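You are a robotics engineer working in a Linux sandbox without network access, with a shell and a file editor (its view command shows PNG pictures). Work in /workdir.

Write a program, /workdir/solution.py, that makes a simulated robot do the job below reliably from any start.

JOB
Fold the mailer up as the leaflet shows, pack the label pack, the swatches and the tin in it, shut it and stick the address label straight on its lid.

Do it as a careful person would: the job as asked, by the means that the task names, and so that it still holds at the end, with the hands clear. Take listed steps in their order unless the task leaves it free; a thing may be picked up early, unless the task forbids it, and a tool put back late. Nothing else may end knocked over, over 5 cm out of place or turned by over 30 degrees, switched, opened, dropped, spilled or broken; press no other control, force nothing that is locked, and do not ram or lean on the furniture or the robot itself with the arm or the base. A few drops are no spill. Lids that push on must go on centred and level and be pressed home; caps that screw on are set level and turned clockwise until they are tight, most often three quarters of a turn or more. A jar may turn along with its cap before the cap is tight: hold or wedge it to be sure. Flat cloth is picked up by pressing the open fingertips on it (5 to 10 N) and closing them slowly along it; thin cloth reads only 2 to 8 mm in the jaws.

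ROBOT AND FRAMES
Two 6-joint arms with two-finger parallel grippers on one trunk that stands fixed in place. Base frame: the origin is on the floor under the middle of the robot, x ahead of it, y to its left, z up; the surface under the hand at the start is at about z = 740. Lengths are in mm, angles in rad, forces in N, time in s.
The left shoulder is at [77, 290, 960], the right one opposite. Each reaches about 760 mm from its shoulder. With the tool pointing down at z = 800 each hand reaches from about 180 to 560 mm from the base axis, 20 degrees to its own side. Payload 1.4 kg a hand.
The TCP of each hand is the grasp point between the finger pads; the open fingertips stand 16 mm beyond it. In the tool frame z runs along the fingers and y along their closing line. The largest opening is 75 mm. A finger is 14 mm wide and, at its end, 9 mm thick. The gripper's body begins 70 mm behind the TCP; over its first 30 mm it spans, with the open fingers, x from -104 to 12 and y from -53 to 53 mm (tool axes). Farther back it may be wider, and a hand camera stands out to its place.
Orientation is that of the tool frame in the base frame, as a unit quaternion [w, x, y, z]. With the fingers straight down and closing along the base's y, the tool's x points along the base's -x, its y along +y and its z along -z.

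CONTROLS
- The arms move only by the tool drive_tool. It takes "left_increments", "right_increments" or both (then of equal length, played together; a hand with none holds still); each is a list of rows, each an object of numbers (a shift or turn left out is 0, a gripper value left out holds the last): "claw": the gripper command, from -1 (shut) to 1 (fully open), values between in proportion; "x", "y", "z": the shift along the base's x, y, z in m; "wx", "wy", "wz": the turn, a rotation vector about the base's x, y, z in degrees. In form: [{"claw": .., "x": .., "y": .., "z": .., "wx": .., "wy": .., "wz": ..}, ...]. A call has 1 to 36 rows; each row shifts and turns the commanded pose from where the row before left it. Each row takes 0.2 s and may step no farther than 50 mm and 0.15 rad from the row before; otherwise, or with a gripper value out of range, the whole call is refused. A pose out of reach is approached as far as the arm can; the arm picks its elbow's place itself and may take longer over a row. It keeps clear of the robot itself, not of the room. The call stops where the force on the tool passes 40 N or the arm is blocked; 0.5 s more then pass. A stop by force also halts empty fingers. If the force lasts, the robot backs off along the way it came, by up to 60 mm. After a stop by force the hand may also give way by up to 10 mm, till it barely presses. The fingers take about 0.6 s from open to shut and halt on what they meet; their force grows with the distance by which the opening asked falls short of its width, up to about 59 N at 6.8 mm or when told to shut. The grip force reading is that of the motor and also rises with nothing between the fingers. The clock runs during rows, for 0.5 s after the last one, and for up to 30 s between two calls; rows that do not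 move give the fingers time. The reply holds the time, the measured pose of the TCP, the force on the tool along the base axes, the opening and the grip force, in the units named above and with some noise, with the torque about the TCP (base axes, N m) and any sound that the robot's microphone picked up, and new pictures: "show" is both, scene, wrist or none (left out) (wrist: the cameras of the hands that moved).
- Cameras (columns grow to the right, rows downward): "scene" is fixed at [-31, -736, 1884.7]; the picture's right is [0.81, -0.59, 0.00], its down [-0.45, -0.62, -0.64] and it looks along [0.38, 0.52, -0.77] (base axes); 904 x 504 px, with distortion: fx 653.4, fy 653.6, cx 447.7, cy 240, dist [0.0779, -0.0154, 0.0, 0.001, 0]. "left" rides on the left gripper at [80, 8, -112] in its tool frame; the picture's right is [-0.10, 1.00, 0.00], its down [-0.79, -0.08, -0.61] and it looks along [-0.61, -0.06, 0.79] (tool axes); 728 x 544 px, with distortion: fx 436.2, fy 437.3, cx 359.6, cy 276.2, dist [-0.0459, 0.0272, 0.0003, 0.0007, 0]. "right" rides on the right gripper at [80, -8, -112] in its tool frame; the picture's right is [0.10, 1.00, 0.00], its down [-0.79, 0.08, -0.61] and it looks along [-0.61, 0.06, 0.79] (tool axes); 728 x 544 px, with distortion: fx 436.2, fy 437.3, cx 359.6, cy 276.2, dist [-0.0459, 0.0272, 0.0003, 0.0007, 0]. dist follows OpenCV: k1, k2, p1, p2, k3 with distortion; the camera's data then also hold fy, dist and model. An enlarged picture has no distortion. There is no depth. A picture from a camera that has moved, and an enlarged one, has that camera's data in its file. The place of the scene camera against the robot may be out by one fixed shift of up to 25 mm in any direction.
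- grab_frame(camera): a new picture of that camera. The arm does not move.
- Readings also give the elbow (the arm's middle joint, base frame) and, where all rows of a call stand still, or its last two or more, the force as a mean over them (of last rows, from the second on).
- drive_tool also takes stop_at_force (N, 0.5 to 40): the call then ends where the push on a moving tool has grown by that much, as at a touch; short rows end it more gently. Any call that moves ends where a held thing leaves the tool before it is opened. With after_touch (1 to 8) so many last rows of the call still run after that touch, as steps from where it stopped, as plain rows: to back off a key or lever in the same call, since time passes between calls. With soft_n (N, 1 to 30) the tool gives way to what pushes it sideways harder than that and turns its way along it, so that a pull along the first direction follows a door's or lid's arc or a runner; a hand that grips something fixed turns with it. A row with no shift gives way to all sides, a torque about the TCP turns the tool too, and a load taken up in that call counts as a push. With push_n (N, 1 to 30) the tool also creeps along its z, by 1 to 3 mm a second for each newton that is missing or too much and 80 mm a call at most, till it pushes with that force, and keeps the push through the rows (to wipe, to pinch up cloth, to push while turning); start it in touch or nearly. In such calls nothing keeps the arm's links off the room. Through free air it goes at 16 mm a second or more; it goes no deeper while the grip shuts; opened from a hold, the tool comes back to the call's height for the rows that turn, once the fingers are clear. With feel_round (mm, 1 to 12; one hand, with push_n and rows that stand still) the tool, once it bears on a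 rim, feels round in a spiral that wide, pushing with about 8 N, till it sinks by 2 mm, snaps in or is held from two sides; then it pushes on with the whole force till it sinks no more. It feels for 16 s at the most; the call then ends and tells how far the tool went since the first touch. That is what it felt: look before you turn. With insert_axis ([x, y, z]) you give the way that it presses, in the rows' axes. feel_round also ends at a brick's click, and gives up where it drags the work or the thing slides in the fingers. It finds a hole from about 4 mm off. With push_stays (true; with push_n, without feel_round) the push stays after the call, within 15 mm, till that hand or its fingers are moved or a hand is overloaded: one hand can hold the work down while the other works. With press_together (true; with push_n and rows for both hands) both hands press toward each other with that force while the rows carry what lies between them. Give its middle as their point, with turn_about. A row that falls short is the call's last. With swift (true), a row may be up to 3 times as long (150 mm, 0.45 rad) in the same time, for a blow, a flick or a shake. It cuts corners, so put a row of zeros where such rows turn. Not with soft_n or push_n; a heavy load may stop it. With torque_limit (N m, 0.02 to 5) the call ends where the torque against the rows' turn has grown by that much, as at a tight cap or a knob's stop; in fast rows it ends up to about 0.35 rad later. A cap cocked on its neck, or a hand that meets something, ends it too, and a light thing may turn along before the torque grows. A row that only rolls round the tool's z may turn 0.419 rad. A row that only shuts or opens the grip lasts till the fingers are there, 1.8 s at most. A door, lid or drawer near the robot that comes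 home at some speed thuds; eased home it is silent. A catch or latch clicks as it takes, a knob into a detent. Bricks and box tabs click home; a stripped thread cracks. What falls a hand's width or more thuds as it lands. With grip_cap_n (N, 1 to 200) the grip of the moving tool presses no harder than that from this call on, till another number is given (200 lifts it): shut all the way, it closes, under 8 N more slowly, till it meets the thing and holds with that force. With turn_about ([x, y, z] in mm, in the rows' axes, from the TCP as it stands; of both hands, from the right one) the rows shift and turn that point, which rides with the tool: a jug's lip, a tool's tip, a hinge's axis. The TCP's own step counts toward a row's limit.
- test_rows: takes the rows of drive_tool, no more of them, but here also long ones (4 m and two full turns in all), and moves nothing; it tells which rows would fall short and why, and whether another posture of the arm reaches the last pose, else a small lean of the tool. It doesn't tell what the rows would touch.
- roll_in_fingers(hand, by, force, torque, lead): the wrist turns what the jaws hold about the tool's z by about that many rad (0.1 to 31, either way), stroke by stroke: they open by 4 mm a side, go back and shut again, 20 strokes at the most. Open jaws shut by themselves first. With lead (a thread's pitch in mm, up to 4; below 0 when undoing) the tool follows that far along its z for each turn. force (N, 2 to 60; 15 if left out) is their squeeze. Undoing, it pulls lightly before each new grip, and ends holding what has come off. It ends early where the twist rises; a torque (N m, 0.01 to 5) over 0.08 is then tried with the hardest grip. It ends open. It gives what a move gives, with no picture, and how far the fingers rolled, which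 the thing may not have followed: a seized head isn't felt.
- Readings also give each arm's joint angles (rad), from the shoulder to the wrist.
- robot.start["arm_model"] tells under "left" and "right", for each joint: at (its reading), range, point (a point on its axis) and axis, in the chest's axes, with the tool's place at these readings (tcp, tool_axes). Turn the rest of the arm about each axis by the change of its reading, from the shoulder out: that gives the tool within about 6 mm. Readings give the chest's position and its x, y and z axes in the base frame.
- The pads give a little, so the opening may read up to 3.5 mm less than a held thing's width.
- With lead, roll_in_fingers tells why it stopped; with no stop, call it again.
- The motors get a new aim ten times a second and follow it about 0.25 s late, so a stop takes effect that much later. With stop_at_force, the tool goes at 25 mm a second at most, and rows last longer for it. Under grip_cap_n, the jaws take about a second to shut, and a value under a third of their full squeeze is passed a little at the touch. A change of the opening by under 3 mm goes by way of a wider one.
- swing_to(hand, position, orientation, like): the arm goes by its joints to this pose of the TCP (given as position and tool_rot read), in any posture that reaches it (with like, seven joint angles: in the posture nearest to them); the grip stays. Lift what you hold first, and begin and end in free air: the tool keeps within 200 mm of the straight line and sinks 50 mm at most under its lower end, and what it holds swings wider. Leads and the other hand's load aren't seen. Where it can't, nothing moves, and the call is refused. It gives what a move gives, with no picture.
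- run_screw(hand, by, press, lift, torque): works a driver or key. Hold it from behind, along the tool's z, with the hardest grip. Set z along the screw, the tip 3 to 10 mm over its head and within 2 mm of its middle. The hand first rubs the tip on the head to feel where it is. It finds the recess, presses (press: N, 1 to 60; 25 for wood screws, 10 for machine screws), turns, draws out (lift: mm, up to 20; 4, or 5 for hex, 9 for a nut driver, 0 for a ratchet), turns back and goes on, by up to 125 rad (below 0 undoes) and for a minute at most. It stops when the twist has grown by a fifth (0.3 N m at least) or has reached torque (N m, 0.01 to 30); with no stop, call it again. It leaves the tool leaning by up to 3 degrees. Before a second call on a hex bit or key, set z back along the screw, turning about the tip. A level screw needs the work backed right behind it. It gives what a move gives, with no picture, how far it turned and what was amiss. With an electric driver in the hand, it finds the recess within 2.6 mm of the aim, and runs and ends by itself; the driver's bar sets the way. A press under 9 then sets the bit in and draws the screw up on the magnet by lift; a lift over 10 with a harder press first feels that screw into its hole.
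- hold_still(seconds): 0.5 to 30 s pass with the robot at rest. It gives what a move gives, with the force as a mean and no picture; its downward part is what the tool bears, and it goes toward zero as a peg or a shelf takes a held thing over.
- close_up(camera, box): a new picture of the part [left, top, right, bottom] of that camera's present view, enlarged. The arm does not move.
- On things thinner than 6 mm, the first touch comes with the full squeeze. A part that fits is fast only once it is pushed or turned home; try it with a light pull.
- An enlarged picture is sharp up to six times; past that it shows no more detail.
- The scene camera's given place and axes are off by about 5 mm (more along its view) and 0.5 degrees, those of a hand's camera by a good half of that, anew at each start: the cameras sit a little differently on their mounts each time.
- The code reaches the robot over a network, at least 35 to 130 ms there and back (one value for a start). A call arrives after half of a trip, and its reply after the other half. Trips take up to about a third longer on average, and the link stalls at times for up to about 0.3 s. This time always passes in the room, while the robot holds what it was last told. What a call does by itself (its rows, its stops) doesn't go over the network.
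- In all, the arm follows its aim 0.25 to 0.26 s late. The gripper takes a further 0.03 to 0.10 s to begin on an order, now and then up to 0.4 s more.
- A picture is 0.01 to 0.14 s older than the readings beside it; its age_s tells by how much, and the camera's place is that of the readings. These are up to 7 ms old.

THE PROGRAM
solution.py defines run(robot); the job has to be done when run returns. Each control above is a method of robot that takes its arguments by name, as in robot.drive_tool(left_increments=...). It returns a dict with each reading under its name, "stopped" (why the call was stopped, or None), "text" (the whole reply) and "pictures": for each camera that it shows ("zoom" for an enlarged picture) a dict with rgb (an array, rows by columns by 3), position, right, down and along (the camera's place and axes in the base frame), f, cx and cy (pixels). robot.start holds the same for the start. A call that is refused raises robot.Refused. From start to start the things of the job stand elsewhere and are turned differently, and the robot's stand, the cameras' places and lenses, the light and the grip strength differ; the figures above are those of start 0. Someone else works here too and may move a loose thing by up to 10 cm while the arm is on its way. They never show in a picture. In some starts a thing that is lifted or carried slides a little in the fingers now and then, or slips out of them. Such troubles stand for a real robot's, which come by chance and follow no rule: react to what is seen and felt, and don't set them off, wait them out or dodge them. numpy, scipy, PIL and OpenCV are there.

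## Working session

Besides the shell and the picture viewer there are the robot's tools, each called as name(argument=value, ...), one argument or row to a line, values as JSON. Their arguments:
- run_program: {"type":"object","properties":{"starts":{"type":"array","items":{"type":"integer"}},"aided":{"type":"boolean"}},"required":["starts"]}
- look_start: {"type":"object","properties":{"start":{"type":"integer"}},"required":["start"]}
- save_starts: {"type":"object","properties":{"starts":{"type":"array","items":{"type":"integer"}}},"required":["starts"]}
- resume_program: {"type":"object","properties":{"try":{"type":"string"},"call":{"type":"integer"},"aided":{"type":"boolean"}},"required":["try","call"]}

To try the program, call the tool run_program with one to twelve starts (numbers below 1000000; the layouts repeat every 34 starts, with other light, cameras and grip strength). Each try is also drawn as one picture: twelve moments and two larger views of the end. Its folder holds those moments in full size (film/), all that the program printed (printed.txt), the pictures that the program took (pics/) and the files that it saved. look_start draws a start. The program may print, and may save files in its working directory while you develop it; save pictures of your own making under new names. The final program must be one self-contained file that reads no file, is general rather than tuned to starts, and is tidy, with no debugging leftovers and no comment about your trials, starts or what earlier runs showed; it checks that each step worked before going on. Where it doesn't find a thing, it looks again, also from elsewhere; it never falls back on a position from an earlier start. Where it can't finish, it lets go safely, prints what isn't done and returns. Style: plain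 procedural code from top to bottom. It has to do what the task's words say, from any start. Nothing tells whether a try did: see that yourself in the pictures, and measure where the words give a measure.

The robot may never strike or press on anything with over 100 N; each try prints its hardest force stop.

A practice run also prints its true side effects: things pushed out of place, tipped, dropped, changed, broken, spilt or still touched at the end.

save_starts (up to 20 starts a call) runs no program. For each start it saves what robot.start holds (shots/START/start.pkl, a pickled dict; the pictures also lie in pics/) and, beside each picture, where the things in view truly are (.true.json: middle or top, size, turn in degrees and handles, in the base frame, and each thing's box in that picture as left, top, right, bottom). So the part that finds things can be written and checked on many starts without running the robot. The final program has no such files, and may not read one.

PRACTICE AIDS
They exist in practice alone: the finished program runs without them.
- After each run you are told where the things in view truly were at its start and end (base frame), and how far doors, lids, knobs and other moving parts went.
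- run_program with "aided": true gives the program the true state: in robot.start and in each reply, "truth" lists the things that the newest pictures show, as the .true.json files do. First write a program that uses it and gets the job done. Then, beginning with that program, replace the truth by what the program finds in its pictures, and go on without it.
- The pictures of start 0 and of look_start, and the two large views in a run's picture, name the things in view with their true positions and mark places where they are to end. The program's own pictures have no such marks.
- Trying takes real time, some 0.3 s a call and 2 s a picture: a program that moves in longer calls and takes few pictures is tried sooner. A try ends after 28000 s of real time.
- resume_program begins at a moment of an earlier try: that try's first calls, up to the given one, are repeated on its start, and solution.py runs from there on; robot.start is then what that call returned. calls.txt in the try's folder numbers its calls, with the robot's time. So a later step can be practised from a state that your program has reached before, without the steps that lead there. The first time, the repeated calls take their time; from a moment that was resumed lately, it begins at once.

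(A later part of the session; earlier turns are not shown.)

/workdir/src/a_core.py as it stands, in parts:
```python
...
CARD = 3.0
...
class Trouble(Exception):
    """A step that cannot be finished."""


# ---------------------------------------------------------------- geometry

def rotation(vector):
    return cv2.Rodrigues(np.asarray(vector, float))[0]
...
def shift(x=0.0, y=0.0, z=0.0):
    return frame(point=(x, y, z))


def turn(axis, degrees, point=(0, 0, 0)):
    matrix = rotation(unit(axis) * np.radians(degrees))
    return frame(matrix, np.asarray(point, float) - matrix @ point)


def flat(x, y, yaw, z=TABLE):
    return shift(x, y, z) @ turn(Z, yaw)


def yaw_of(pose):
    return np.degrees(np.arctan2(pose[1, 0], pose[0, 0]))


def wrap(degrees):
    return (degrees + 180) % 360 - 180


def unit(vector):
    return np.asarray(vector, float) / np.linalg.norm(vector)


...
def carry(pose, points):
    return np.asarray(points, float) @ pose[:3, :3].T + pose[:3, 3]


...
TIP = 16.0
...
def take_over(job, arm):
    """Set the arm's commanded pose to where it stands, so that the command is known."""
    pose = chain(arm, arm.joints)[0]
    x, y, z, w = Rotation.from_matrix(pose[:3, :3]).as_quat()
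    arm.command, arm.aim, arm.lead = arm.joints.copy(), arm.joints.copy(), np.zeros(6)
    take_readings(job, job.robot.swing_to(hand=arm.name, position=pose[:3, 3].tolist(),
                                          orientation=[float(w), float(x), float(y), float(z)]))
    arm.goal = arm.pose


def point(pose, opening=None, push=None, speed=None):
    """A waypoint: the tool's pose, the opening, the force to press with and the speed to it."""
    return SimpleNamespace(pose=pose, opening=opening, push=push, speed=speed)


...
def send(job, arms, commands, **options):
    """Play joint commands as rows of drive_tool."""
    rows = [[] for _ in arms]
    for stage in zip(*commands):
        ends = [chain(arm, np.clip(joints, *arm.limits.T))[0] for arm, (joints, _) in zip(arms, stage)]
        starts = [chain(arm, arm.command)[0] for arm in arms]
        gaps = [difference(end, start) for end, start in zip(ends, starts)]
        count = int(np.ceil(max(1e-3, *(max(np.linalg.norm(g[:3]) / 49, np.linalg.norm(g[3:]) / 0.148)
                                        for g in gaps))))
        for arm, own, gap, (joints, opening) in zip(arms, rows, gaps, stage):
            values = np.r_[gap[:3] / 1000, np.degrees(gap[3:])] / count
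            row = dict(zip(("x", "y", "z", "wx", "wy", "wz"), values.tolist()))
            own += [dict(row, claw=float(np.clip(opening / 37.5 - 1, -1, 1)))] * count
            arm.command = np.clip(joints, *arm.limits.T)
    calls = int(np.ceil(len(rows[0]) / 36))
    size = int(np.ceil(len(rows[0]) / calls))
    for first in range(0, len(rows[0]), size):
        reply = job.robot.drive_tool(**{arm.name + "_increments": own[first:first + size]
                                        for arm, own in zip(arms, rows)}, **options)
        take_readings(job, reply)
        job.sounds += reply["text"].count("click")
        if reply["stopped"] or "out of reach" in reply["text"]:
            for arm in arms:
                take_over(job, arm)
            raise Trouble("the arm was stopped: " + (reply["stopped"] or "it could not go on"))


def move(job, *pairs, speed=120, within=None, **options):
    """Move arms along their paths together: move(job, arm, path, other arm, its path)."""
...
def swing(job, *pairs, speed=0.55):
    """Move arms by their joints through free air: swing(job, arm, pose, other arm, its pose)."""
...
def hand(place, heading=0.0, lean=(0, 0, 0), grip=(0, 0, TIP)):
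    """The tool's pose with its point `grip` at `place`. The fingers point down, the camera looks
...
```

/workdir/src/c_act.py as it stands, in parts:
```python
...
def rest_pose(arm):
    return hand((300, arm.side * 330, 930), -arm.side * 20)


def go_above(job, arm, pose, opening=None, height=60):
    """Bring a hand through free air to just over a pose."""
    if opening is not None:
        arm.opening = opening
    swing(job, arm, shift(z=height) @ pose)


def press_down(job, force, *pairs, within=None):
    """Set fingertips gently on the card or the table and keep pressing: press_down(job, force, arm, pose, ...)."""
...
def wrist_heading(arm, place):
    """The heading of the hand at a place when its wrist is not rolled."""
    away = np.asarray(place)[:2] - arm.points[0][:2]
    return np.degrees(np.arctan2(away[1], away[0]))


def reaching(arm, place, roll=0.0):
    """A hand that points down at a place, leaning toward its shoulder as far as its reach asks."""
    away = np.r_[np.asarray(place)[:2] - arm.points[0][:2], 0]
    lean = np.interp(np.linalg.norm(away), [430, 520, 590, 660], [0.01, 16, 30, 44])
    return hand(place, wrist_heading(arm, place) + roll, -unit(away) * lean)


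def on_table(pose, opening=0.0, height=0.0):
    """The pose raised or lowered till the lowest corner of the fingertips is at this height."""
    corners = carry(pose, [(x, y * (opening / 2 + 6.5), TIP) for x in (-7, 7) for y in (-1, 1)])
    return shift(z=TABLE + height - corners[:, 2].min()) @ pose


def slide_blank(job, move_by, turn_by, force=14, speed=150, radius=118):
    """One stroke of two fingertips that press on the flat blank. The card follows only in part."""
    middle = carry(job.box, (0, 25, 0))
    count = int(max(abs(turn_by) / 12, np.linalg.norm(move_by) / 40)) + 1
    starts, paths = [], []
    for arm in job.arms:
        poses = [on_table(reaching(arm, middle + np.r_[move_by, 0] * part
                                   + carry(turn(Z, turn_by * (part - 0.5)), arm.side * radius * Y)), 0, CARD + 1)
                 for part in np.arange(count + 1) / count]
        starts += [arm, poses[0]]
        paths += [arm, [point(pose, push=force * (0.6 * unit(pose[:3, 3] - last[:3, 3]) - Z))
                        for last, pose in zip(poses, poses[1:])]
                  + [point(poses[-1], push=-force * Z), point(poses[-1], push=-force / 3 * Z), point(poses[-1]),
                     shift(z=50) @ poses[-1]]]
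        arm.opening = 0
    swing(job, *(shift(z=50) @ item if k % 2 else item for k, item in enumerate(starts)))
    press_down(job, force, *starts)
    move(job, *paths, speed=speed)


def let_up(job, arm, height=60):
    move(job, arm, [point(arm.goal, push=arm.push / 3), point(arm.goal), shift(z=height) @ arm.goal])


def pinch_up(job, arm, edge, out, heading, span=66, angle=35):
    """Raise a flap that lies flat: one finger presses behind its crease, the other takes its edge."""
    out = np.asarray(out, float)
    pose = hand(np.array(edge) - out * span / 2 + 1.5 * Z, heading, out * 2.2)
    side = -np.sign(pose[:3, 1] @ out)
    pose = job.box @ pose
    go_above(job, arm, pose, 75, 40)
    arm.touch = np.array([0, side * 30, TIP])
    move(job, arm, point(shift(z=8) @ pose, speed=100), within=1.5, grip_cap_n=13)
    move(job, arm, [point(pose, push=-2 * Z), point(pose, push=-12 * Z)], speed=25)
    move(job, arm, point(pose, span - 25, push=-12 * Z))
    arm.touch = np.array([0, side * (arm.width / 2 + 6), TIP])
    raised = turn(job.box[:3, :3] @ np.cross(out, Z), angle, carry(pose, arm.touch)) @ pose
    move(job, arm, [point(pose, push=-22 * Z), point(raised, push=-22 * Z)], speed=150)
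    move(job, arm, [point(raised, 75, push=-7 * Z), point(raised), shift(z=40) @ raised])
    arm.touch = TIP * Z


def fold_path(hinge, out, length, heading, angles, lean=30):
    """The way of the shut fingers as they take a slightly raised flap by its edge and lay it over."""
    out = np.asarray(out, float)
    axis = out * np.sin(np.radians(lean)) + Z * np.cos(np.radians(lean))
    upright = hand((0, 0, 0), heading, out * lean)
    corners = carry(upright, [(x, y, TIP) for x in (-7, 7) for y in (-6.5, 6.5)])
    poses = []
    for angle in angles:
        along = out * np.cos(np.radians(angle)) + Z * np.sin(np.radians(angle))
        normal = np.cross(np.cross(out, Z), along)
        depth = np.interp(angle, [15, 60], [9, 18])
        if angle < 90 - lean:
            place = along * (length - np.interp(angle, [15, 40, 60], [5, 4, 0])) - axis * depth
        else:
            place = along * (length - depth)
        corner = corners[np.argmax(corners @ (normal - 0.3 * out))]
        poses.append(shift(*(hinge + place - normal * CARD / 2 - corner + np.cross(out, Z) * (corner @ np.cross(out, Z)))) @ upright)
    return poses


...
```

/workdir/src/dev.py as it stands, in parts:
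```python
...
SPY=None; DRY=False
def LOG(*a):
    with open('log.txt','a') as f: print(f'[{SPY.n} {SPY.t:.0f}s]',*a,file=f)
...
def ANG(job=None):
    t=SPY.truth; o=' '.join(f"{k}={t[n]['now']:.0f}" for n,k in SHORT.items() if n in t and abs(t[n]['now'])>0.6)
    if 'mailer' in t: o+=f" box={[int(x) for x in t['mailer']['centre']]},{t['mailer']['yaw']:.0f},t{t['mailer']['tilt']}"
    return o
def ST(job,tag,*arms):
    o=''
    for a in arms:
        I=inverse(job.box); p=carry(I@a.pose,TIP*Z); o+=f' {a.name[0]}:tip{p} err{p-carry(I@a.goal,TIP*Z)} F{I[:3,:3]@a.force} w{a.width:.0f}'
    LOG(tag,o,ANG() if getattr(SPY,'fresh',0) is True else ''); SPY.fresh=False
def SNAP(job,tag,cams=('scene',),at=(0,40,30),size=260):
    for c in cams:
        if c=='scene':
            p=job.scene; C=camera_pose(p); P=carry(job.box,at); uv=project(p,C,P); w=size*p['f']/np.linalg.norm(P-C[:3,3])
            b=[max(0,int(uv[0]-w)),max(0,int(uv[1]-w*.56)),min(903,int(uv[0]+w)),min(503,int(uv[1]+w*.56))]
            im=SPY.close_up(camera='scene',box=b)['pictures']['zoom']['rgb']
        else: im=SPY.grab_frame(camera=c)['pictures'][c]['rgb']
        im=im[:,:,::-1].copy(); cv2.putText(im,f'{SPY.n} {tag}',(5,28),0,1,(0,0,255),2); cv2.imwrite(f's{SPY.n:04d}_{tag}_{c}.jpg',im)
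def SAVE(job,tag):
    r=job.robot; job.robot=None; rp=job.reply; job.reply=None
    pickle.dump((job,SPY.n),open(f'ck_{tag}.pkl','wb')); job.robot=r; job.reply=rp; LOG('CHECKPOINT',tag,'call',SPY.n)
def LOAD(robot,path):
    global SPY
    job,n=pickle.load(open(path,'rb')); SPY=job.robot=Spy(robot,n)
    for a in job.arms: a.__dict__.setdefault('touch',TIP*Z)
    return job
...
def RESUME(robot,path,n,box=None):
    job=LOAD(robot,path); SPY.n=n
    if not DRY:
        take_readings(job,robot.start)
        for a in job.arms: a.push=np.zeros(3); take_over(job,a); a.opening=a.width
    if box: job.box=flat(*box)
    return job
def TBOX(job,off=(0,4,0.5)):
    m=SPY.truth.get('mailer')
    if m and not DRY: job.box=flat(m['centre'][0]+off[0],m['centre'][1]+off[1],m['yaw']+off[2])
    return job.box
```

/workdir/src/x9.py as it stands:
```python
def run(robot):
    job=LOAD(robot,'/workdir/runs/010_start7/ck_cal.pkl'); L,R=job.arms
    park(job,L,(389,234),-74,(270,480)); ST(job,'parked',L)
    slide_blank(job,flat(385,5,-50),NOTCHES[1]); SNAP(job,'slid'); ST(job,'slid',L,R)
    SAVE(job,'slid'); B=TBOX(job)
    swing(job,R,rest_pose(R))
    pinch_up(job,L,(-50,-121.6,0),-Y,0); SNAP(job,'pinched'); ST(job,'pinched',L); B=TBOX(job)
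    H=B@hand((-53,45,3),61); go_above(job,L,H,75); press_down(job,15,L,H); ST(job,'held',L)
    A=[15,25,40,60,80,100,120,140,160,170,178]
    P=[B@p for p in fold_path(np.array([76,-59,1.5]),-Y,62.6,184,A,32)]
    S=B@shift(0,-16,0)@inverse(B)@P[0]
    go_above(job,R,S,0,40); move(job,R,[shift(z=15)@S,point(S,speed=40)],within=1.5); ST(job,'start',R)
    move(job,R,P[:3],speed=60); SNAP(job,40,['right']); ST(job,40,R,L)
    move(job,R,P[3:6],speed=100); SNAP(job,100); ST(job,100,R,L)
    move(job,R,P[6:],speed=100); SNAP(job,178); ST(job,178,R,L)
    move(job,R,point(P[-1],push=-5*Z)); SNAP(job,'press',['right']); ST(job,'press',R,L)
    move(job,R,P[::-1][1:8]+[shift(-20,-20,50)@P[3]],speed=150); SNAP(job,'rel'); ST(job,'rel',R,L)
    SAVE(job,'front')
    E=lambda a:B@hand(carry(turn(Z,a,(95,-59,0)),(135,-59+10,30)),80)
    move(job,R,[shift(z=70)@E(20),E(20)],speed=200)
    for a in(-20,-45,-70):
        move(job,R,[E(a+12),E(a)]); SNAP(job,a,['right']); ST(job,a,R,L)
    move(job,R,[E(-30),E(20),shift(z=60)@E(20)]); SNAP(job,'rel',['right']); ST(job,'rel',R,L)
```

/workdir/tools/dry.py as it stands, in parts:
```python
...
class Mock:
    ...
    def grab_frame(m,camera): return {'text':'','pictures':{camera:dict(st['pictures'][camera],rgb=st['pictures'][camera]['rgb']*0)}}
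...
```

```bash
cd /workdir
python3 - <<'E'
s=open('src/c_act.py').read()
s=s.replace("force=14, speed=150, radius=118","force=10, speed=75, radius=118")
s=s.replace("""        paths += [arm, [point(pose, push=force * (0.6 * unit(pose[:3, 3] - last[:3, 3]) - Z))
                        for last, pose in zip(poses, poses[1:])]
""","""        pushes = [force * (0.5 * unit(pose[:3, 3] - last[:3, 3]) - Z) for last, pose in zip(poses, poses[1:])]
        paths += [arm, [point(poses[0], push=(pushes[0] - force * Z) / 2), point(poses[0], push=pushes[0])]
                  + [point(pose, push=push) for pose, push in zip(poses[1:], pushes)]
""")
s=s.replace("def let_up",'''def bring_blank(job, goal):
    for _ in range(7):
        turn_by = wrap(yaw_of(goal) - yaw_of(job.box))
        move_by = (carry(goal, (0, 25, 0)) - carry(job.box, (0, 25, 0)))[:2]
        if abs(turn_by) < 4 and np.linalg.norm(move_by) < 12:
            return
        slide_blank(job, move_by * 1.1, np.clip(turn_by / 0.68, -110, 110))
        look_at_blank(job)


def let_up''')
open('src/c_act.py','w').write(s)
s=open('src/x9.py').read()
a=s.index("    job=LOAD");b=s.index("    SAVE(job,'slid')")
s="def look_at_blank(job):\n    SPY.grab_frame(camera='scene'); LOG(ANG()); TBOX(job)\n    if DRY: job.box=flat(385,5,-50)\n"+s[:a]+"    job=RESUME(robot,'/workdir/runs/010_start7/ck_cal.pkl',37); L,R=job.arms\n    bring_blank(job,flat(385,5,-50))\n"+s[b:]
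open('src/x9.py','w').write(s)
E
./mk x9.py && python3 tools/dry.py 7 2>&1 | tail -12
```

```text
[60 35s]    !! hands 20 table 20
[62 37s]    !! hands 20 table 20
[64 38s]    !! hands 18 table 20
[74 49s] rel  r:tip[127.3 -35.5  90. ] err[-1.9  0.4 -0. ] F
time 49
```

resume_program(
  try="runs/032_start7",
  call=37,
  aided=true,
)

```text
start 7: the program ran to its end; ended at 130 s after 31 calls; force stops 1, the hardest at 42 N; side effects: sample box is still touched; picture: runs/035_start7/film.png
truly, at the start (base frame, mm): mailer middle [362.0, -96.0, 741.0], turned -94.0 degrees; label pack middle [389.0, 230.0, 748.0], turned -74.0 degrees; mailer inside top [366.0, -96.0, 743.0], turned -94.0 degrees; address label middle [540.0, -438.0, 815.0], turned -63.0 degrees; mailer left front ear middle [282.0, 31.0, 741.0], turned to -0.0 degrees (shut 90.0, open 0.0); mailer right outer wall middle [353.0, -226.0, 741.0], turned to -0.0 degrees (shut 90.0, open 0.0); mailer right wall top middle [351.0, -260.0, 741.0], turned to 0.0 degrees (shut 90.0, open 0.0); mailer right front ear middle [265.0, -210.0, 741.0], turned to -0.0 degrees (shut 90.0, open 0.0); mailer left outer wall middle [372.0, 34.0, 741.0], turned to -0.0 degrees (shut 90.0, open 0.0); mailer right back ear middle [443.0, -223.0, 741.0], turned to 0.0 degrees (shut 90.0, open 0.0); mailer left wall top middle [374.0, 69.0, 741.0], turned to 0.0 degrees (shut 90.0, open 0.0); mailer right inner wall middle [348.0, -295.0, 741.0], turned to 0.0 degrees (shut 90.0, open 0.0); mailer left inner wall middle [377.0, 103.0, 741.0], turned to 0.0 degrees (shut 90.0, open 0.0); mailer front wall middle [272.0, -89.0, 741.0], turned to 0.0 degrees (shut 90.0, open 0.0); mailer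 back wall middle [453.0, -102.0, 741.0], turned to -0.0 degrees (shut 90.0, open 0.0); mailer left back ear middle [460.0, 19.0, 741.0], turned to 0.0 degrees (shut 90.0, open 0.0)
truly, at the end (base frame, mm): mailer middle [390.0, -2.0, 741.0], turned -48.0 degrees; label pack middle [265.0, 475.0, 748.0], turned 40.0 degrees; mailer inside top [393.0, 0.0, 743.0], turned -48.0 degrees; swatches middle [363.0, 394.0, 748.0], turned -22.0 degrees; address label middle [540.0, -438.0, 815.0], turned -63.0 degrees; mailer back wall middle [458.0, 58.0, 741.0], turned to 0.0 degrees (shut 90.0, open 0.0); mailer left back ear middle [376.0, 148.0, 742.0], turned to 0.0 degrees (shut 90.0, open 0.0); mailer right front ear middle [404.0, -152.0, 744.0], turned to 0.2 degrees (shut 90.0, open 0.0); mailer left outer wall middle [304.0, 95.0, 742.0], turned to 0.1 degrees (shut 90.0, open 0.0); mailer front wall middle [323.0, -62.0, 744.0], turned to 4.9 degrees (shut 90.0, open 0.0); mailer left wall top middle [281.0, 121.0, 742.0], turned to 0.0 degrees (shut 90.0, open 0.0); mailer left lid wing middle [452.0, 200.0, 742.0], turned to 0.2 degrees (shut 90.0, open 0.0); mailer lid middle [524.0, 117.0, 742.0], turned to 0.0 degrees (shut 90.0, open 0.0); mailer left inner wall middle [258.0, 147.0, 742.0], turned to 0.0 degrees (shut 90.0, open 0.0); mailer left front ear middle [243.0, 29.0, 744.0], turned to 0.2 degrees (shut 90.0, open 0.0); mailer right outer wall middle [476.0, -99.0, 742.0], turned to 0.1 degrees (shut 90.0, open 0.0)
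truly, parts that move: mailer left front ear turns from 90 (shut) to 0 (open) degrees: -0 at the start, -0 to 0.3 on the way, 0.2 at the end; mailer right outer wall turns from 90 (shut) to 0 (open) degrees: -0 at the start, -0 to 0.1 on the way, 0.1 at the end; mailer right wall top turns from 90 (shut) to 0 (open) degrees: 0 at the start, 0 to 0.1 on the way, 0.1 at the end; mailer right front ear turns from 90 (shut) to 0 (open) degrees: -0 at the start, -0 to 0.2 on the way, 0.2 at the end; mailer left outer wall turns from 90 (shut) to 0 (open) degrees: -0 at the start, -0 to 0.1 on the way, 0.1 at the end; mailer right back ear turns from 90 (shut) to 0 (open) degrees: 0 at the start, 0 to 0.2 on the way, 0.2 at the end; mailer left wall top turns from 90 (shut) to 0 (open) degrees: 0 at the start, 0 to 0 on the way, 0 at the end; mailer right inner wall turns from 90 (shut) to 0 (open) degrees: 0 at the start, 0 to 0.1 on the way, 0.1 at the end
```

```bash
cd /workdir && ./lg 230 3
```

```text
[44 88s]  box=[393, -2, 742],-45,t0
[49 96s]  box=[391, -2, 742],-48,t0
[49 96s] CHECKPOINT slid call 49
[61 116s] pinched  l:tip[-49.2 -83.9  68.3] err[ 0.8 -1.8  2.9] F[-0.7 -0.5 -1. ] w74 F=5 box=[390, -2, 742],-48,t0
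[64 121s] held  l:tip[-54.9  46.6   3.2] err[-1.9  1.6  0.2] F[-1.5  0.  19.3] w74 
[67 130s] EXC Trouble('the arm was stopped: stopped in row 3 (right hand): the force on the tool passed its limit at 42 N (the readings are from after the stop); the commanded pose is now the measured one') [('run', 'go_above(job,
[68 130s] F=5 box=[390, -2, 741],-48,t0
1
```

```bash
cd /workdir && python3 - <<'E'
s=open('src/c_act.py').read()
a=s.index('def pinch_up');b=s.index('def fold_path')
s=s[:a]+'''def pinch_up(job, arm, edge, out, heading, span=66, angle=35, squeeze=13, force=22):
    """Raise a flap that lies flat: one finger presses behind its crease, the other takes its edge."""
    out = np.asarray(out, float)
    pose = hand(np.array(edge) - out * span / 2 + 2 * Z, heading, out * 3)
    side = -np.sign(pose[:3, 1] @ out)
    pose = job.box @ pose
    opening = min(75, span + 10)
    go_above(job, arm, pose, opening, 40)
    move(job, arm, [shift(z=20) @ pose, point(shift(z=7) @ pose, speed=40)], within=2, grip_cap_n=squeeze)
    move(job, arm, [point(pose, speed=18), point(pose, push=-3 * Z), point(pose, push=-12 * Z)])
    arm.touch = np.array([0, side * (span / 2), TIP])
    move(job, arm, [point(pose, push=-12 * Z), point(pose, 0, push=-12 * Z)])
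    ST(job,'shut',arm)
    arm.touch = np.array([0, side * (arm.width / 2 + 6), TIP])
    raised = turn(job.box[:3, :3] @ np.cross(out, Z), angle, carry(pose, arm.touch)) @ pose
    move(job, arm, [point(pose, push=-force * Z), point(raised, push=-force * Z)], speed=150)
    SNAP(job,'up',[arm.name]);ST(job,'up',arm);LOG(job.reply[arm.name+'_grasp_force'])
    move(job, arm, [point(raised, 75, push=-7 * Z), point(raised), shift(z=40) @ raised])
    arm.touch = TIP * Z


'''+s[b:]
open('src/c_act.py','w').write(s)
E
cat > src/x8.py <<'E'
def run(robot):
    job=LOAD(robot,'/workdir/runs/035_start7/ck_slid.pkl'); L,R=job.arms
    def P(*a,**k): pinch_up(job,*a,**k); SPY.grab_frame(camera='scene'); LOG('==>',ANG()); TBOX(job)
    swing(job,R,rest_pose(R))
    P(L,(-50,-121.6,0),-Y,0)
    P(L,(-140.4,191,0),-X,90,span=60,angle=40)
    P(L,(-228.2,0,0),-X,90,span=64,angle=40)
    swing(job,L,rest_pose(L))
    P(R,(228.2,0,0),X,90,span=64,angle=40)
E
./mk x8.py && python3 tools/dry.py 7 2>&1 | tail -12
```

```text
  File "solution.py", line 750, in P
    def P(*a,**k): pinch_up(job,*a,**k); SPY.grab_frame(camera='scene'); LOG('==>',ANG()); TBOX(job)
                   ~~~~~~~~^^^^^^^^^^^^
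  File "solution.py", line 627, in pinch_up
    move(job, arm, [point(pose, push=-force * Z), point(raised, push=-force * Z)], speed=150)
    ~~~~^^^^^^^^^^^^^^^^^^^^^^^^^^^^^^^^^^^^^^^^^^^^^^^^^^^^^^^^^^^^^^^^^^^^^^^^^^^^^^^^^^^^^
  File "solution.py", line 262, in move
    send(job, arms, [joint_commands(arm, own) for arm, own in zip(arms, steps)], **options)
                     ~~~~~~~~~~~~~~^^^^^^^^^^
  File "solution.py", line 216, in joint_commands
    raise Trouble(f"the {arm.name} hand cannot reach {np.round(pose[:3, 3])}")
sol.Trouble: the left hand cannot reach [463. 206. 759.]
```

```bash
cd /workdir && python3 - <<'E'
s=open('src/c_act.py').read()
s=s.replace("depth = np.interp(angle, [15, 60], [9, 18])","depth = np.interp(angle, [15, 60], [6, 18])")
open('src/c_act.py','w').write(s)
s=open('src/x9.py').read()
b=s.index("    H=B@hand((-53")
s='''def run(robot):
    job=LOAD(robot,'/workdir/runs/035_start7/ck_slid.pkl'); L,R=job.arms
    def P(*a,**k): pinch_up(job,*a,**k); SPY.grab_frame(camera='scene'); LOG('==>',ANG()); TBOX(job)
    swing(job,R,rest_pose(R))
    P(L,(-228.2,0,0),-X,90,span=64,angle=40)
    P(L,(-50,-121.6,0),-Y,0); B=job.box
'''+s[b:].replace("[shift(z=15)@S,point(S,speed=40)]","[shift(z=15)@S,point(S,speed=25)]")
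open('src/x9.py','w').write(s)
E
./mk x9.py && python3 tools/dry.py 7 2>&1 | tail -4
```

```text
[78 39s]    !! hands 19 table 20
[80 40s]    !! hands 18 table 20
[90 52s] rel  r:tip[127.3 -35.4  90. ] err[-1.8  0.5 -0. ] F
time 52
```

resume_program(
  try="runs/035_start7",
  call=49,
  aided=true,
)

```text
start 7: the program ran to its end; ended at 101 s after 4 calls; force stops 1, the hardest at 40 N; side effects: none; picture: runs/036_start7/film.png
truly, at the start (base frame, mm): mailer middle [362.0, -96.0, 741.0], turned -94.0 degrees; label pack middle [389.0, 230.0, 748.0], turned -74.0 degrees; mailer inside top [366.0, -96.0, 743.0], turned -94.0 degrees; address label middle [540.0, -438.0, 815.0], turned -63.0 degrees; mailer left front ear middle [282.0, 31.0, 741.0], turned to -0.0 degrees (shut 90.0, open 0.0); mailer right outer wall middle [353.0, -226.0, 741.0], turned to -0.0 degrees (shut 90.0, open 0.0); mailer right wall top middle [351.0, -260.0, 741.0], turned to 0.0 degrees (shut 90.0, open 0.0); mailer right front ear middle [265.0, -210.0, 741.0], turned to -0.0 degrees (shut 90.0, open 0.0); mailer left outer wall middle [372.0, 34.0, 741.0], turned to -0.0 degrees (shut 90.0, open 0.0); mailer right back ear middle [443.0, -223.0, 741.0], turned to 0.0 degrees (shut 90.0, open 0.0); mailer left wall top middle [374.0, 69.0, 741.0], turned to 0.0 degrees (shut 90.0, open 0.0); mailer right inner wall middle [348.0, -295.0, 741.0], turned to 0.0 degrees (shut 90.0, open 0.0); mailer left inner wall middle [377.0, 103.0, 741.0], turned to 0.0 degrees (shut 90.0, open 0.0); mailer front wall middle [272.0, -89.0, 741.0], turned to 0.0 degrees (shut 90.0, open 0.0); mailer back wall middle [453.0, -102.0, 741.0], turned to -0.0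 degrees (shut 90.0, open 0.0); mailer left back ear middle [460.0, 19.0, 741.0], turned to 0.0 degrees (shut 90.0, open 0.0)
truly, at the end (base frame, mm): mailer middle [372.0, -29.0, 742.0], turned -34.0 degrees; label pack middle [265.0, 475.0, 748.0], turned 40.0 degrees; mailer inside top [374.0, -25.0, 743.0], turned -34.0 degrees; swatches middle [363.0, 394.0, 748.0], turned -22.0 degrees; tin middle [265.0, -374.0, 748.0], turned 79.0 degrees; address label middle [540.0, -438.0, 815.0], turned -63.0 degrees; mailer left back ear middle [322.0, 113.0, 742.0], turned to 0.2 degrees (shut 90.0, open 0.0); mailer left lid wing middle [383.0, 182.0, 742.0], turned to -0.4 degrees (shut 90.0, open 0.0); mailer back wall middle [423.0, 46.0, 742.0], turned to 0.1 degrees (shut 90.0, open 0.0); mailer lid middle [474.0, 119.0, 742.0], turned to 0.3 degrees (shut 90.0, open 0.0); mailer left outer wall middle [265.0, 45.0, 742.0], turned to -0.0 degrees (shut 90.0, open 0.0); mailer left wall top middle [236.0, 65.0, 742.0], turned to 0.3 degrees (shut 90.0, open 0.0); mailer left inner wall middle [208.0, 84.0, 742.0], turned to 0.0 degrees (shut 90.0, open 0.0); mailer tuck flap middle [522.0, 190.0, 742.0], turned to -0.0 degrees (shut 90.0, open 0.0); mailer left front ear middle [222.0, -34.0, 742.0], turned to 0.2 degrees (shut 90.0, open 0.0); mailer right lid wing middle [565.0, 57.0, 742.0], turned to 0.2 degrees (shut 90.0, open 0.0)
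truly, parts that move: mailer left front ear turns from 90 (shut) to 0 (open) degrees: -0 at the start, -0 to 0.2 on the way, 0.2 at the end; mailer right outer wall turns from 90 (shut) to 0 (open) degrees: -0 at the start, -0 to -0 on the way, 0 at the end; mailer right wall top turns from 90 (shut) to 0 (open) degrees: 0 at the start, 0 to 0.1 on the way, 0.1 at the end; mailer right front ear turns from 90 (shut) to 0 (open) degrees: -0 at the start, -0 to 0.2 on the way, 0.2 at the end; mailer left outer wall turns from 90 (shut) to 0 (open) degrees: -0 at the start, -0 to 0.1 on the way, -0 at the end; mailer right back ear turns from 90 (shut) to 0 (open) degrees: 0 at the start, 0 to 0.3 on the way, 0.3 at the end; mailer left wall top turns from 90 (shut) to 0 (open) degrees: 0 at the start, 0 to 0.3 on the way, 0.3 at the end; mailer right inner wall turns from 90 (shut) to 0 (open) degrees: 0 at the start, 0 to 0 on the way, 0 at the end
```

```bash
cd /workdir && ./lg 200 4
```

```text
[51 100s]    ~ left hand out of reach, approached as far as the arm can: row 11 (row 11: the arm would meet the robot's body; short by 3.0 mm and 0.017 rad)
[52 101s] EXC Trouble('the arm was stopped: it could not go on') [('run', 'P(L,(-228.2,0,0),-X,90,span=64,angle=40)'), ('P', 'def P(*a,**k): pinch_up(job,*a,**k); SPY.grab_fram'), ('pinch_up', 'go_abo
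[53 101s]  box=[372, -29, 742],-34,t0
```

```bash
cd /workdir && paste <(sed -n '36,53p' runs/035_start7/calls.txt) <(sed -n '36,53p' runs/036_start7/calls.txt); ls runs/036_start7; cat runs/036_start7/printed.txt | head
```

```text
36 71.0 s drive_tool	36 71.0 s drive_tool
37 72.8 s drive_tool	37 72.8 s drive_tool
38 73.6 s swing_to	38 73.6 s swing_to
39 74.4 s swing_to	39 74.4 s swing_to
40 78.6 s drive_tool	40 78.6 s drive_tool
41 80.1 s drive_tool	41 80.0 s drive_tool
42 81.7 s drive_tool	42 81.5 s drive_tool
43 88.3 s drive_tool	43 88.1 s drive_tool
44 88.5 s grab_frame	44 88.2 s grab_frame
45 89.8 s drive_tool	45 89.5 s drive_tool
46 91.3 s drive_tool	46 91.1 s drive_tool
47 92.8 s drive_tool	47 92.6 s drive_tool
48 96.0 s drive_tool	48 94.6 s drive_tool
49 96.1 s grab_frame	49 94.7 s grab_frame
50 98.4 s drive_tool	50 97.0 s drive_tool
51 100.3 s drive_tool	51 99.9 s drive_tool
52 101.5 s drive_tool	52 100.8 s swing_to
53 102.3 s drive_tool	53 100.9 s grab_frame
calls.txt
film
film.png
log.txt
pics
printed.txt
rec.pkl
solution.py
```

View /workdir/runs/036_start7/film.png

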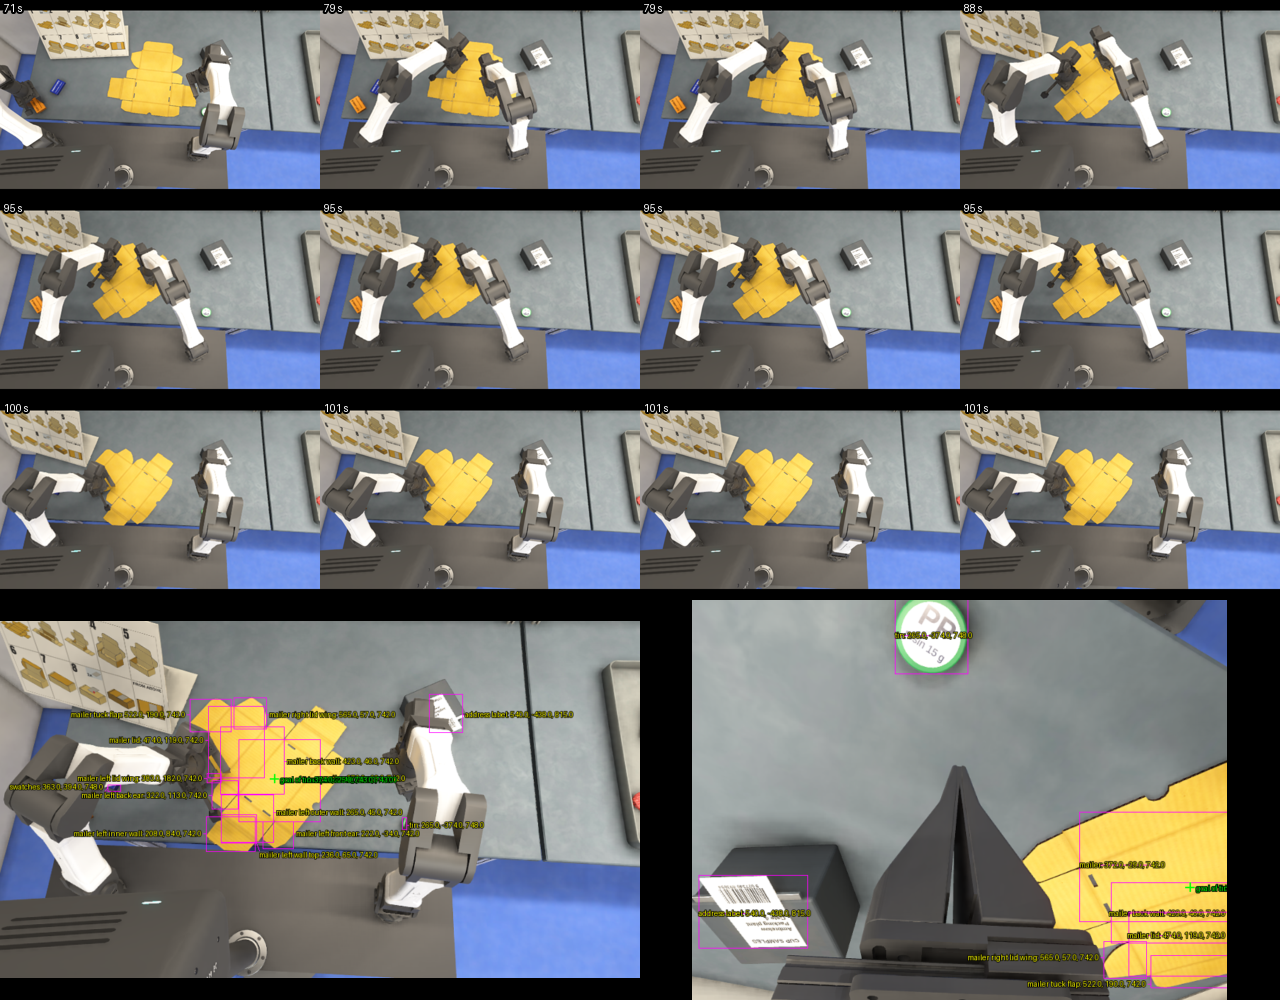

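```bash
cd /workdir
python3 - <<'E'
s=open('src/a_core.py').read()
s=s.replace('''    """A step that cannot be finished."""
''','''    """A step that cannot be finished."""


class Stopped(Trouble):
    """A move that the robot broke off."""
''').replace('raise Trouble("the arm was stopped','raise Stopped("the arm was stopped')
s=s.replace("""    arm.goal = arm.pose

""","""    arm.goal, arm.push, arm.touch = arm.pose, np.zeros(3), TIP * Z

""",1)
open('src/a_core.py','w').write(s)
s=open('src/c_act.py').read()
a=s.index('def reaching');b=s.index('def on_table')
s=s[:a]+'''def reaching(arm, place, going=np.zeros(3)):
    """A hand that points down at a place, leaning toward its shoulder as far as its reach asks.
    If it is to slide that way, it also leans so that the fingertips trail the wrist."""
    away = np.r_[np.asarray(place)[:2] - arm.points[0][:2], 0]
    inward, sideways = -unit(away), np.cross(Z, unit(away))
    lean = max(np.interp(np.linalg.norm(away), [440, 520, 590, 660], [0.01, 15, 30, 44]), 18 * going @ inward)
    return hand(place, wrist_heading(arm, place), inward * lean + sideways * 8 * (going @ sideways))


'''+s[b:]
a=s.index('        poses = [on_table(reaching');b=s.index("        starts += [arm, poses[0]]")
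s=s[:a]+'''        places = np.array([middle + np.r_[move_by, 0] * part
                           + carry(turn(Z, turn_by * (part - 0.5)), arm.side * radius * Y)
                           for part in np.arange(count + 1) / count])
        ways = [unit(step) for step in np.gradient(places, axis=0)]
        poses = [on_table(reaching(arm, place, way), 0, CARD + 1) for place, way in zip(places, ways)]
'''+s[b:]
s=s.replace("pushes = [force * (0.5 * unit(pose[:3, 3] - last[:3, 3]) - Z) for last, pose in zip(poses, poses[1:])]","pushes = [force * (0.5 * way - Z) for way in ways]").replace("zip(poses[1:], pushes)]","zip(poses[1:], pushes[1:])]")
s=s.replace("""    press_down(job, force, *starts)
    move(job, *paths, speed=speed)
""","""    try:
        press_down(job, force, *starts)
        move(job, *paths, speed=speed)
    except Stopped:
        LOG('slide stopped',job.reply['text'][:80])
        move(job, *(item for arm in job.arms for item in (arm, shift(z=50) @ arm.goal)))
""")
open('src/c_act.py','w').write(s)
s=open('src/x9.py').read()
b=s.index("    H=B@hand((-53")
s='''def look_at_blank(job):
    SPY.grab_frame(camera='scene'); LOG(ANG()); TBOX(job)
    if DRY: job.box=flat(385,5,-55)
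def run(robot):
    job=RESUME(robot,'/workdir/runs/010_start7/ck_cal.pkl',37); L,R=job.arms
    def P(*a,**k): pinch_up(job,*a,**k); SPY.grab_frame(camera='scene'); LOG('==>',ANG()); TBOX(job)
    bring_blank(job,flat(385,5,-55))
    swing(job,R,rest_pose(R))
    for i in range(3):
        P(L,(-50,-121.6,0),-Y,0); B=job.box
        if DRY or SPY.truth['front wall']['now']>13: break
'''+s[b:]
open('src/x9.py','w').write(s)
E
./mk x9.py && python3 tools/dry.py 7 2>&1 | tail -4
```

```text
[63 38s]    !! hands 20 table 20
[65 39s]    !! hands 18 table 20
[75 50s] rel  r:tip[127.3 -35.6  90. ] err[-1.9  0.3 -0. ] F
time 50
```

resume_program(
  try="runs/032_start7",
  call=37,
  aided=true,
)

```text
start 7: the program ran to its end; ended at 136 s after 35 calls; force stops 1, the hardest at 43 N; side effects: sample box is still touched; picture: runs/037_start7/film.png
truly, at the start (base frame, mm): mailer middle [362.0, -96.0, 741.0], turned -94.0 degrees; label pack middle [389.0, 230.0, 748.0], turned -74.0 degrees; mailer inside top [366.0, -96.0, 743.0], turned -94.0 degrees; address label middle [540.0, -438.0, 815.0], turned -63.0 degrees; mailer left front ear middle [282.0, 31.0, 741.0], turned to -0.0 degrees (shut 90.0, open 0.0); mailer right outer wall middle [353.0, -226.0, 741.0], turned to -0.0 degrees (shut 90.0, open 0.0); mailer right wall top middle [351.0, -260.0, 741.0], turned to 0.0 degrees (shut 90.0, open 0.0); mailer right front ear middle [265.0, -210.0, 741.0], turned to -0.0 degrees (shut 90.0, open 0.0); mailer left outer wall middle [372.0, 34.0, 741.0], turned to -0.0 degrees (shut 90.0, open 0.0); mailer right back ear middle [443.0, -223.0, 741.0], turned to 0.0 degrees (shut 90.0, open 0.0); mailer left wall top middle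 [374.0, 69.0, 741.0], turned to 0.0 degrees (shut 90.0, open 0.0); mailer right inner wall middle [348.0, -295.0, 741.0], turned to 0.0 degrees (shut 90.0, open 0.0); mailer left inner wall middle [377.0, 103.0, 741.0], turned to 0.0 degrees (shut 90.0, open 0.0); mailer front wall middle [272.0, -89.0, 741.0], turned to 0.0 degrees (shut 90.0, open 0.0); mailer back wall middle [453.0, -102.0, 741.0], turned to -0.0 degrees (shut 90.0, open 0.0); mailer left back ear middle [460.0, 19.0, 741.0], turned to 0.0 degrees (shut 90.0, open 0.0)
truly, at the end (base frame, mm): mailer middle [387.0, -4.0, 741.0], turned -54.0 degrees; label pack middle [265.0, 475.0, 748.0], turned 40.0 degrees; mailer inside top [390.0, -1.0, 743.0], turned -54.0 degrees; swatches middle [363.0, 394.0, 748.0], turned -22.0 degrees; tin middle [265.0, -374.0, 748.0], turned 79.0 degrees; address label middle [540.0, -438.0, 815.0], turned -63.0 degrees; mailer back wall middle [461.0, 50.0, 741.0], turned to 0.0 degrees (shut 90.0, open 0.0); mailer right front ear middle [388.0, -153.0, 752.0], turned to 0.2 degrees (shut 90.0, open 0.0); mailer left back ear middle [388.0, 147.0, 742.0], turned to 0.1 degrees (shut 90.0, open 0.0); mailer left outer wall middle [311.0, 101.0, 742.0], turned to 0.1 degrees (shut 90.0, open 0.0); mailer front wall middle [316.0, -56.0, 752.0], turned to 20.3 degrees (shut 90.0, open 0.0); mailer left wall top middle [290.0, 130.0, 742.0], turned to 0.7 degrees (shut 90.0, open 0.0); mailer lid middle [532.0, 102.0, 742.0], turned to 0.0 degrees (shut 90.0, open 0.0); mailer left lid wing middle [468.0, 192.0, 742.0], turned to 0.3 degrees (shut 90.0, open 0.0); mailer left front ear middle [245.0, 43.0, 752.0], turned to 0.2 degrees (shut 90.0, open 0.0);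 mailer left inner wall middle [270.0, 157.0, 742.0], turned to 0.0 degrees (shut 90.0, open 0.0)
truly, parts that move: mailer left front ear turns from 90 (shut) to 0 (open) degrees: -0 at the start, -0 to 0.2 on the way, 0.2 at the end; mailer right outer wall turns from 90 (shut) to 0 (open) degrees: -0 at the start, -0 to -0 on the way, 0 at the end; mailer right wall top turns from 90 (shut) to 0 (open) degrees: 0 at the start, 0 to 0.1 on the way, 0.1 at the end; mailer right front ear turns from 90 (shut) to 0 (open) degrees: -0 at the start, -0 to 0.2 on the way, 0.2 at the end; mailer left outer wall turns from 90 (shut) to 0 (open) degrees: -0 at the start, -0 to 0.1 on the way, 0.1 at the end; mailer right back ear turns from 90 (shut) to 0 (open) degrees: 0 at the start, 0 to 0.2 on the way, 0.2 at the end; mailer left wall top turns from 90 (shut) to 0 (open) degrees: 0 at the start, 0 to 0.7 on the way, 0.7 at the end; mailer right inner wall turns from 90 (shut) to 0 (open) degrees: 0 at the start, 0 to 0 on the way, 0 at the end
```

```bash
cd /workdir && ./lg 200 4
```

```text
[44 88s] lP=1 box=[390, -2, 742],-54,t0
[49 102s] shut  l:tip[-50.9 -96.    1.5] err[-0.9 -7.4 -0.5] F[-1.2 -1.1 15.2] w57 lP=1 box=[390, -2, 742],-54,t0
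[51 104s] up  l:tip[-50.5 -88.2  19. ] err[-0.5 -4.7 -3. ] F[-1.7 -2.8 21.8] w56 F=36 lP=1 box=[389, -3, 741],-54,t0
[51 104s] 8.1
[53 105s] ==> F=12 lP=1 box=[389, -3, 742],-54,t0
[57 116s] shut  l:tip[-51.1 -93.3   1.2] err[-1.1 -4.7 -0.8] F[-1.3  0.1 17.2] w60 F=12 lP=1 box=[389, -3, 742],-54,t0
[59 118s] up  l:tip[-51.  -85.3  19.6] err[-1.  -2.2 -3.4] F[-1.8 -1.6 21.4] w57 F=49 lP=1 box=[387, -4, 741],-54,t0
[59 118s] 9.6
[61 120s] ==> F=20 lP=1 box=[387, -4, 742],-54,t0
[64 126s] held  l:tip[-54.1  47.4   3.2] err[-1.1  2.4  0.2] F[ 0.6  1.9 19.5] w74 F=20 lP=1 box=[387, -4, 742],-54,t0
[71 135s] EXC Stopped('the arm was stopped: stopped in row 1 (right hand): the force on the tool passed its limit at 43 N (the readings are from after the stop); the commanded pose is now the measured
[72 135s] F=20 lP=1 box=[387, -4, 741],-54,t0
2
```

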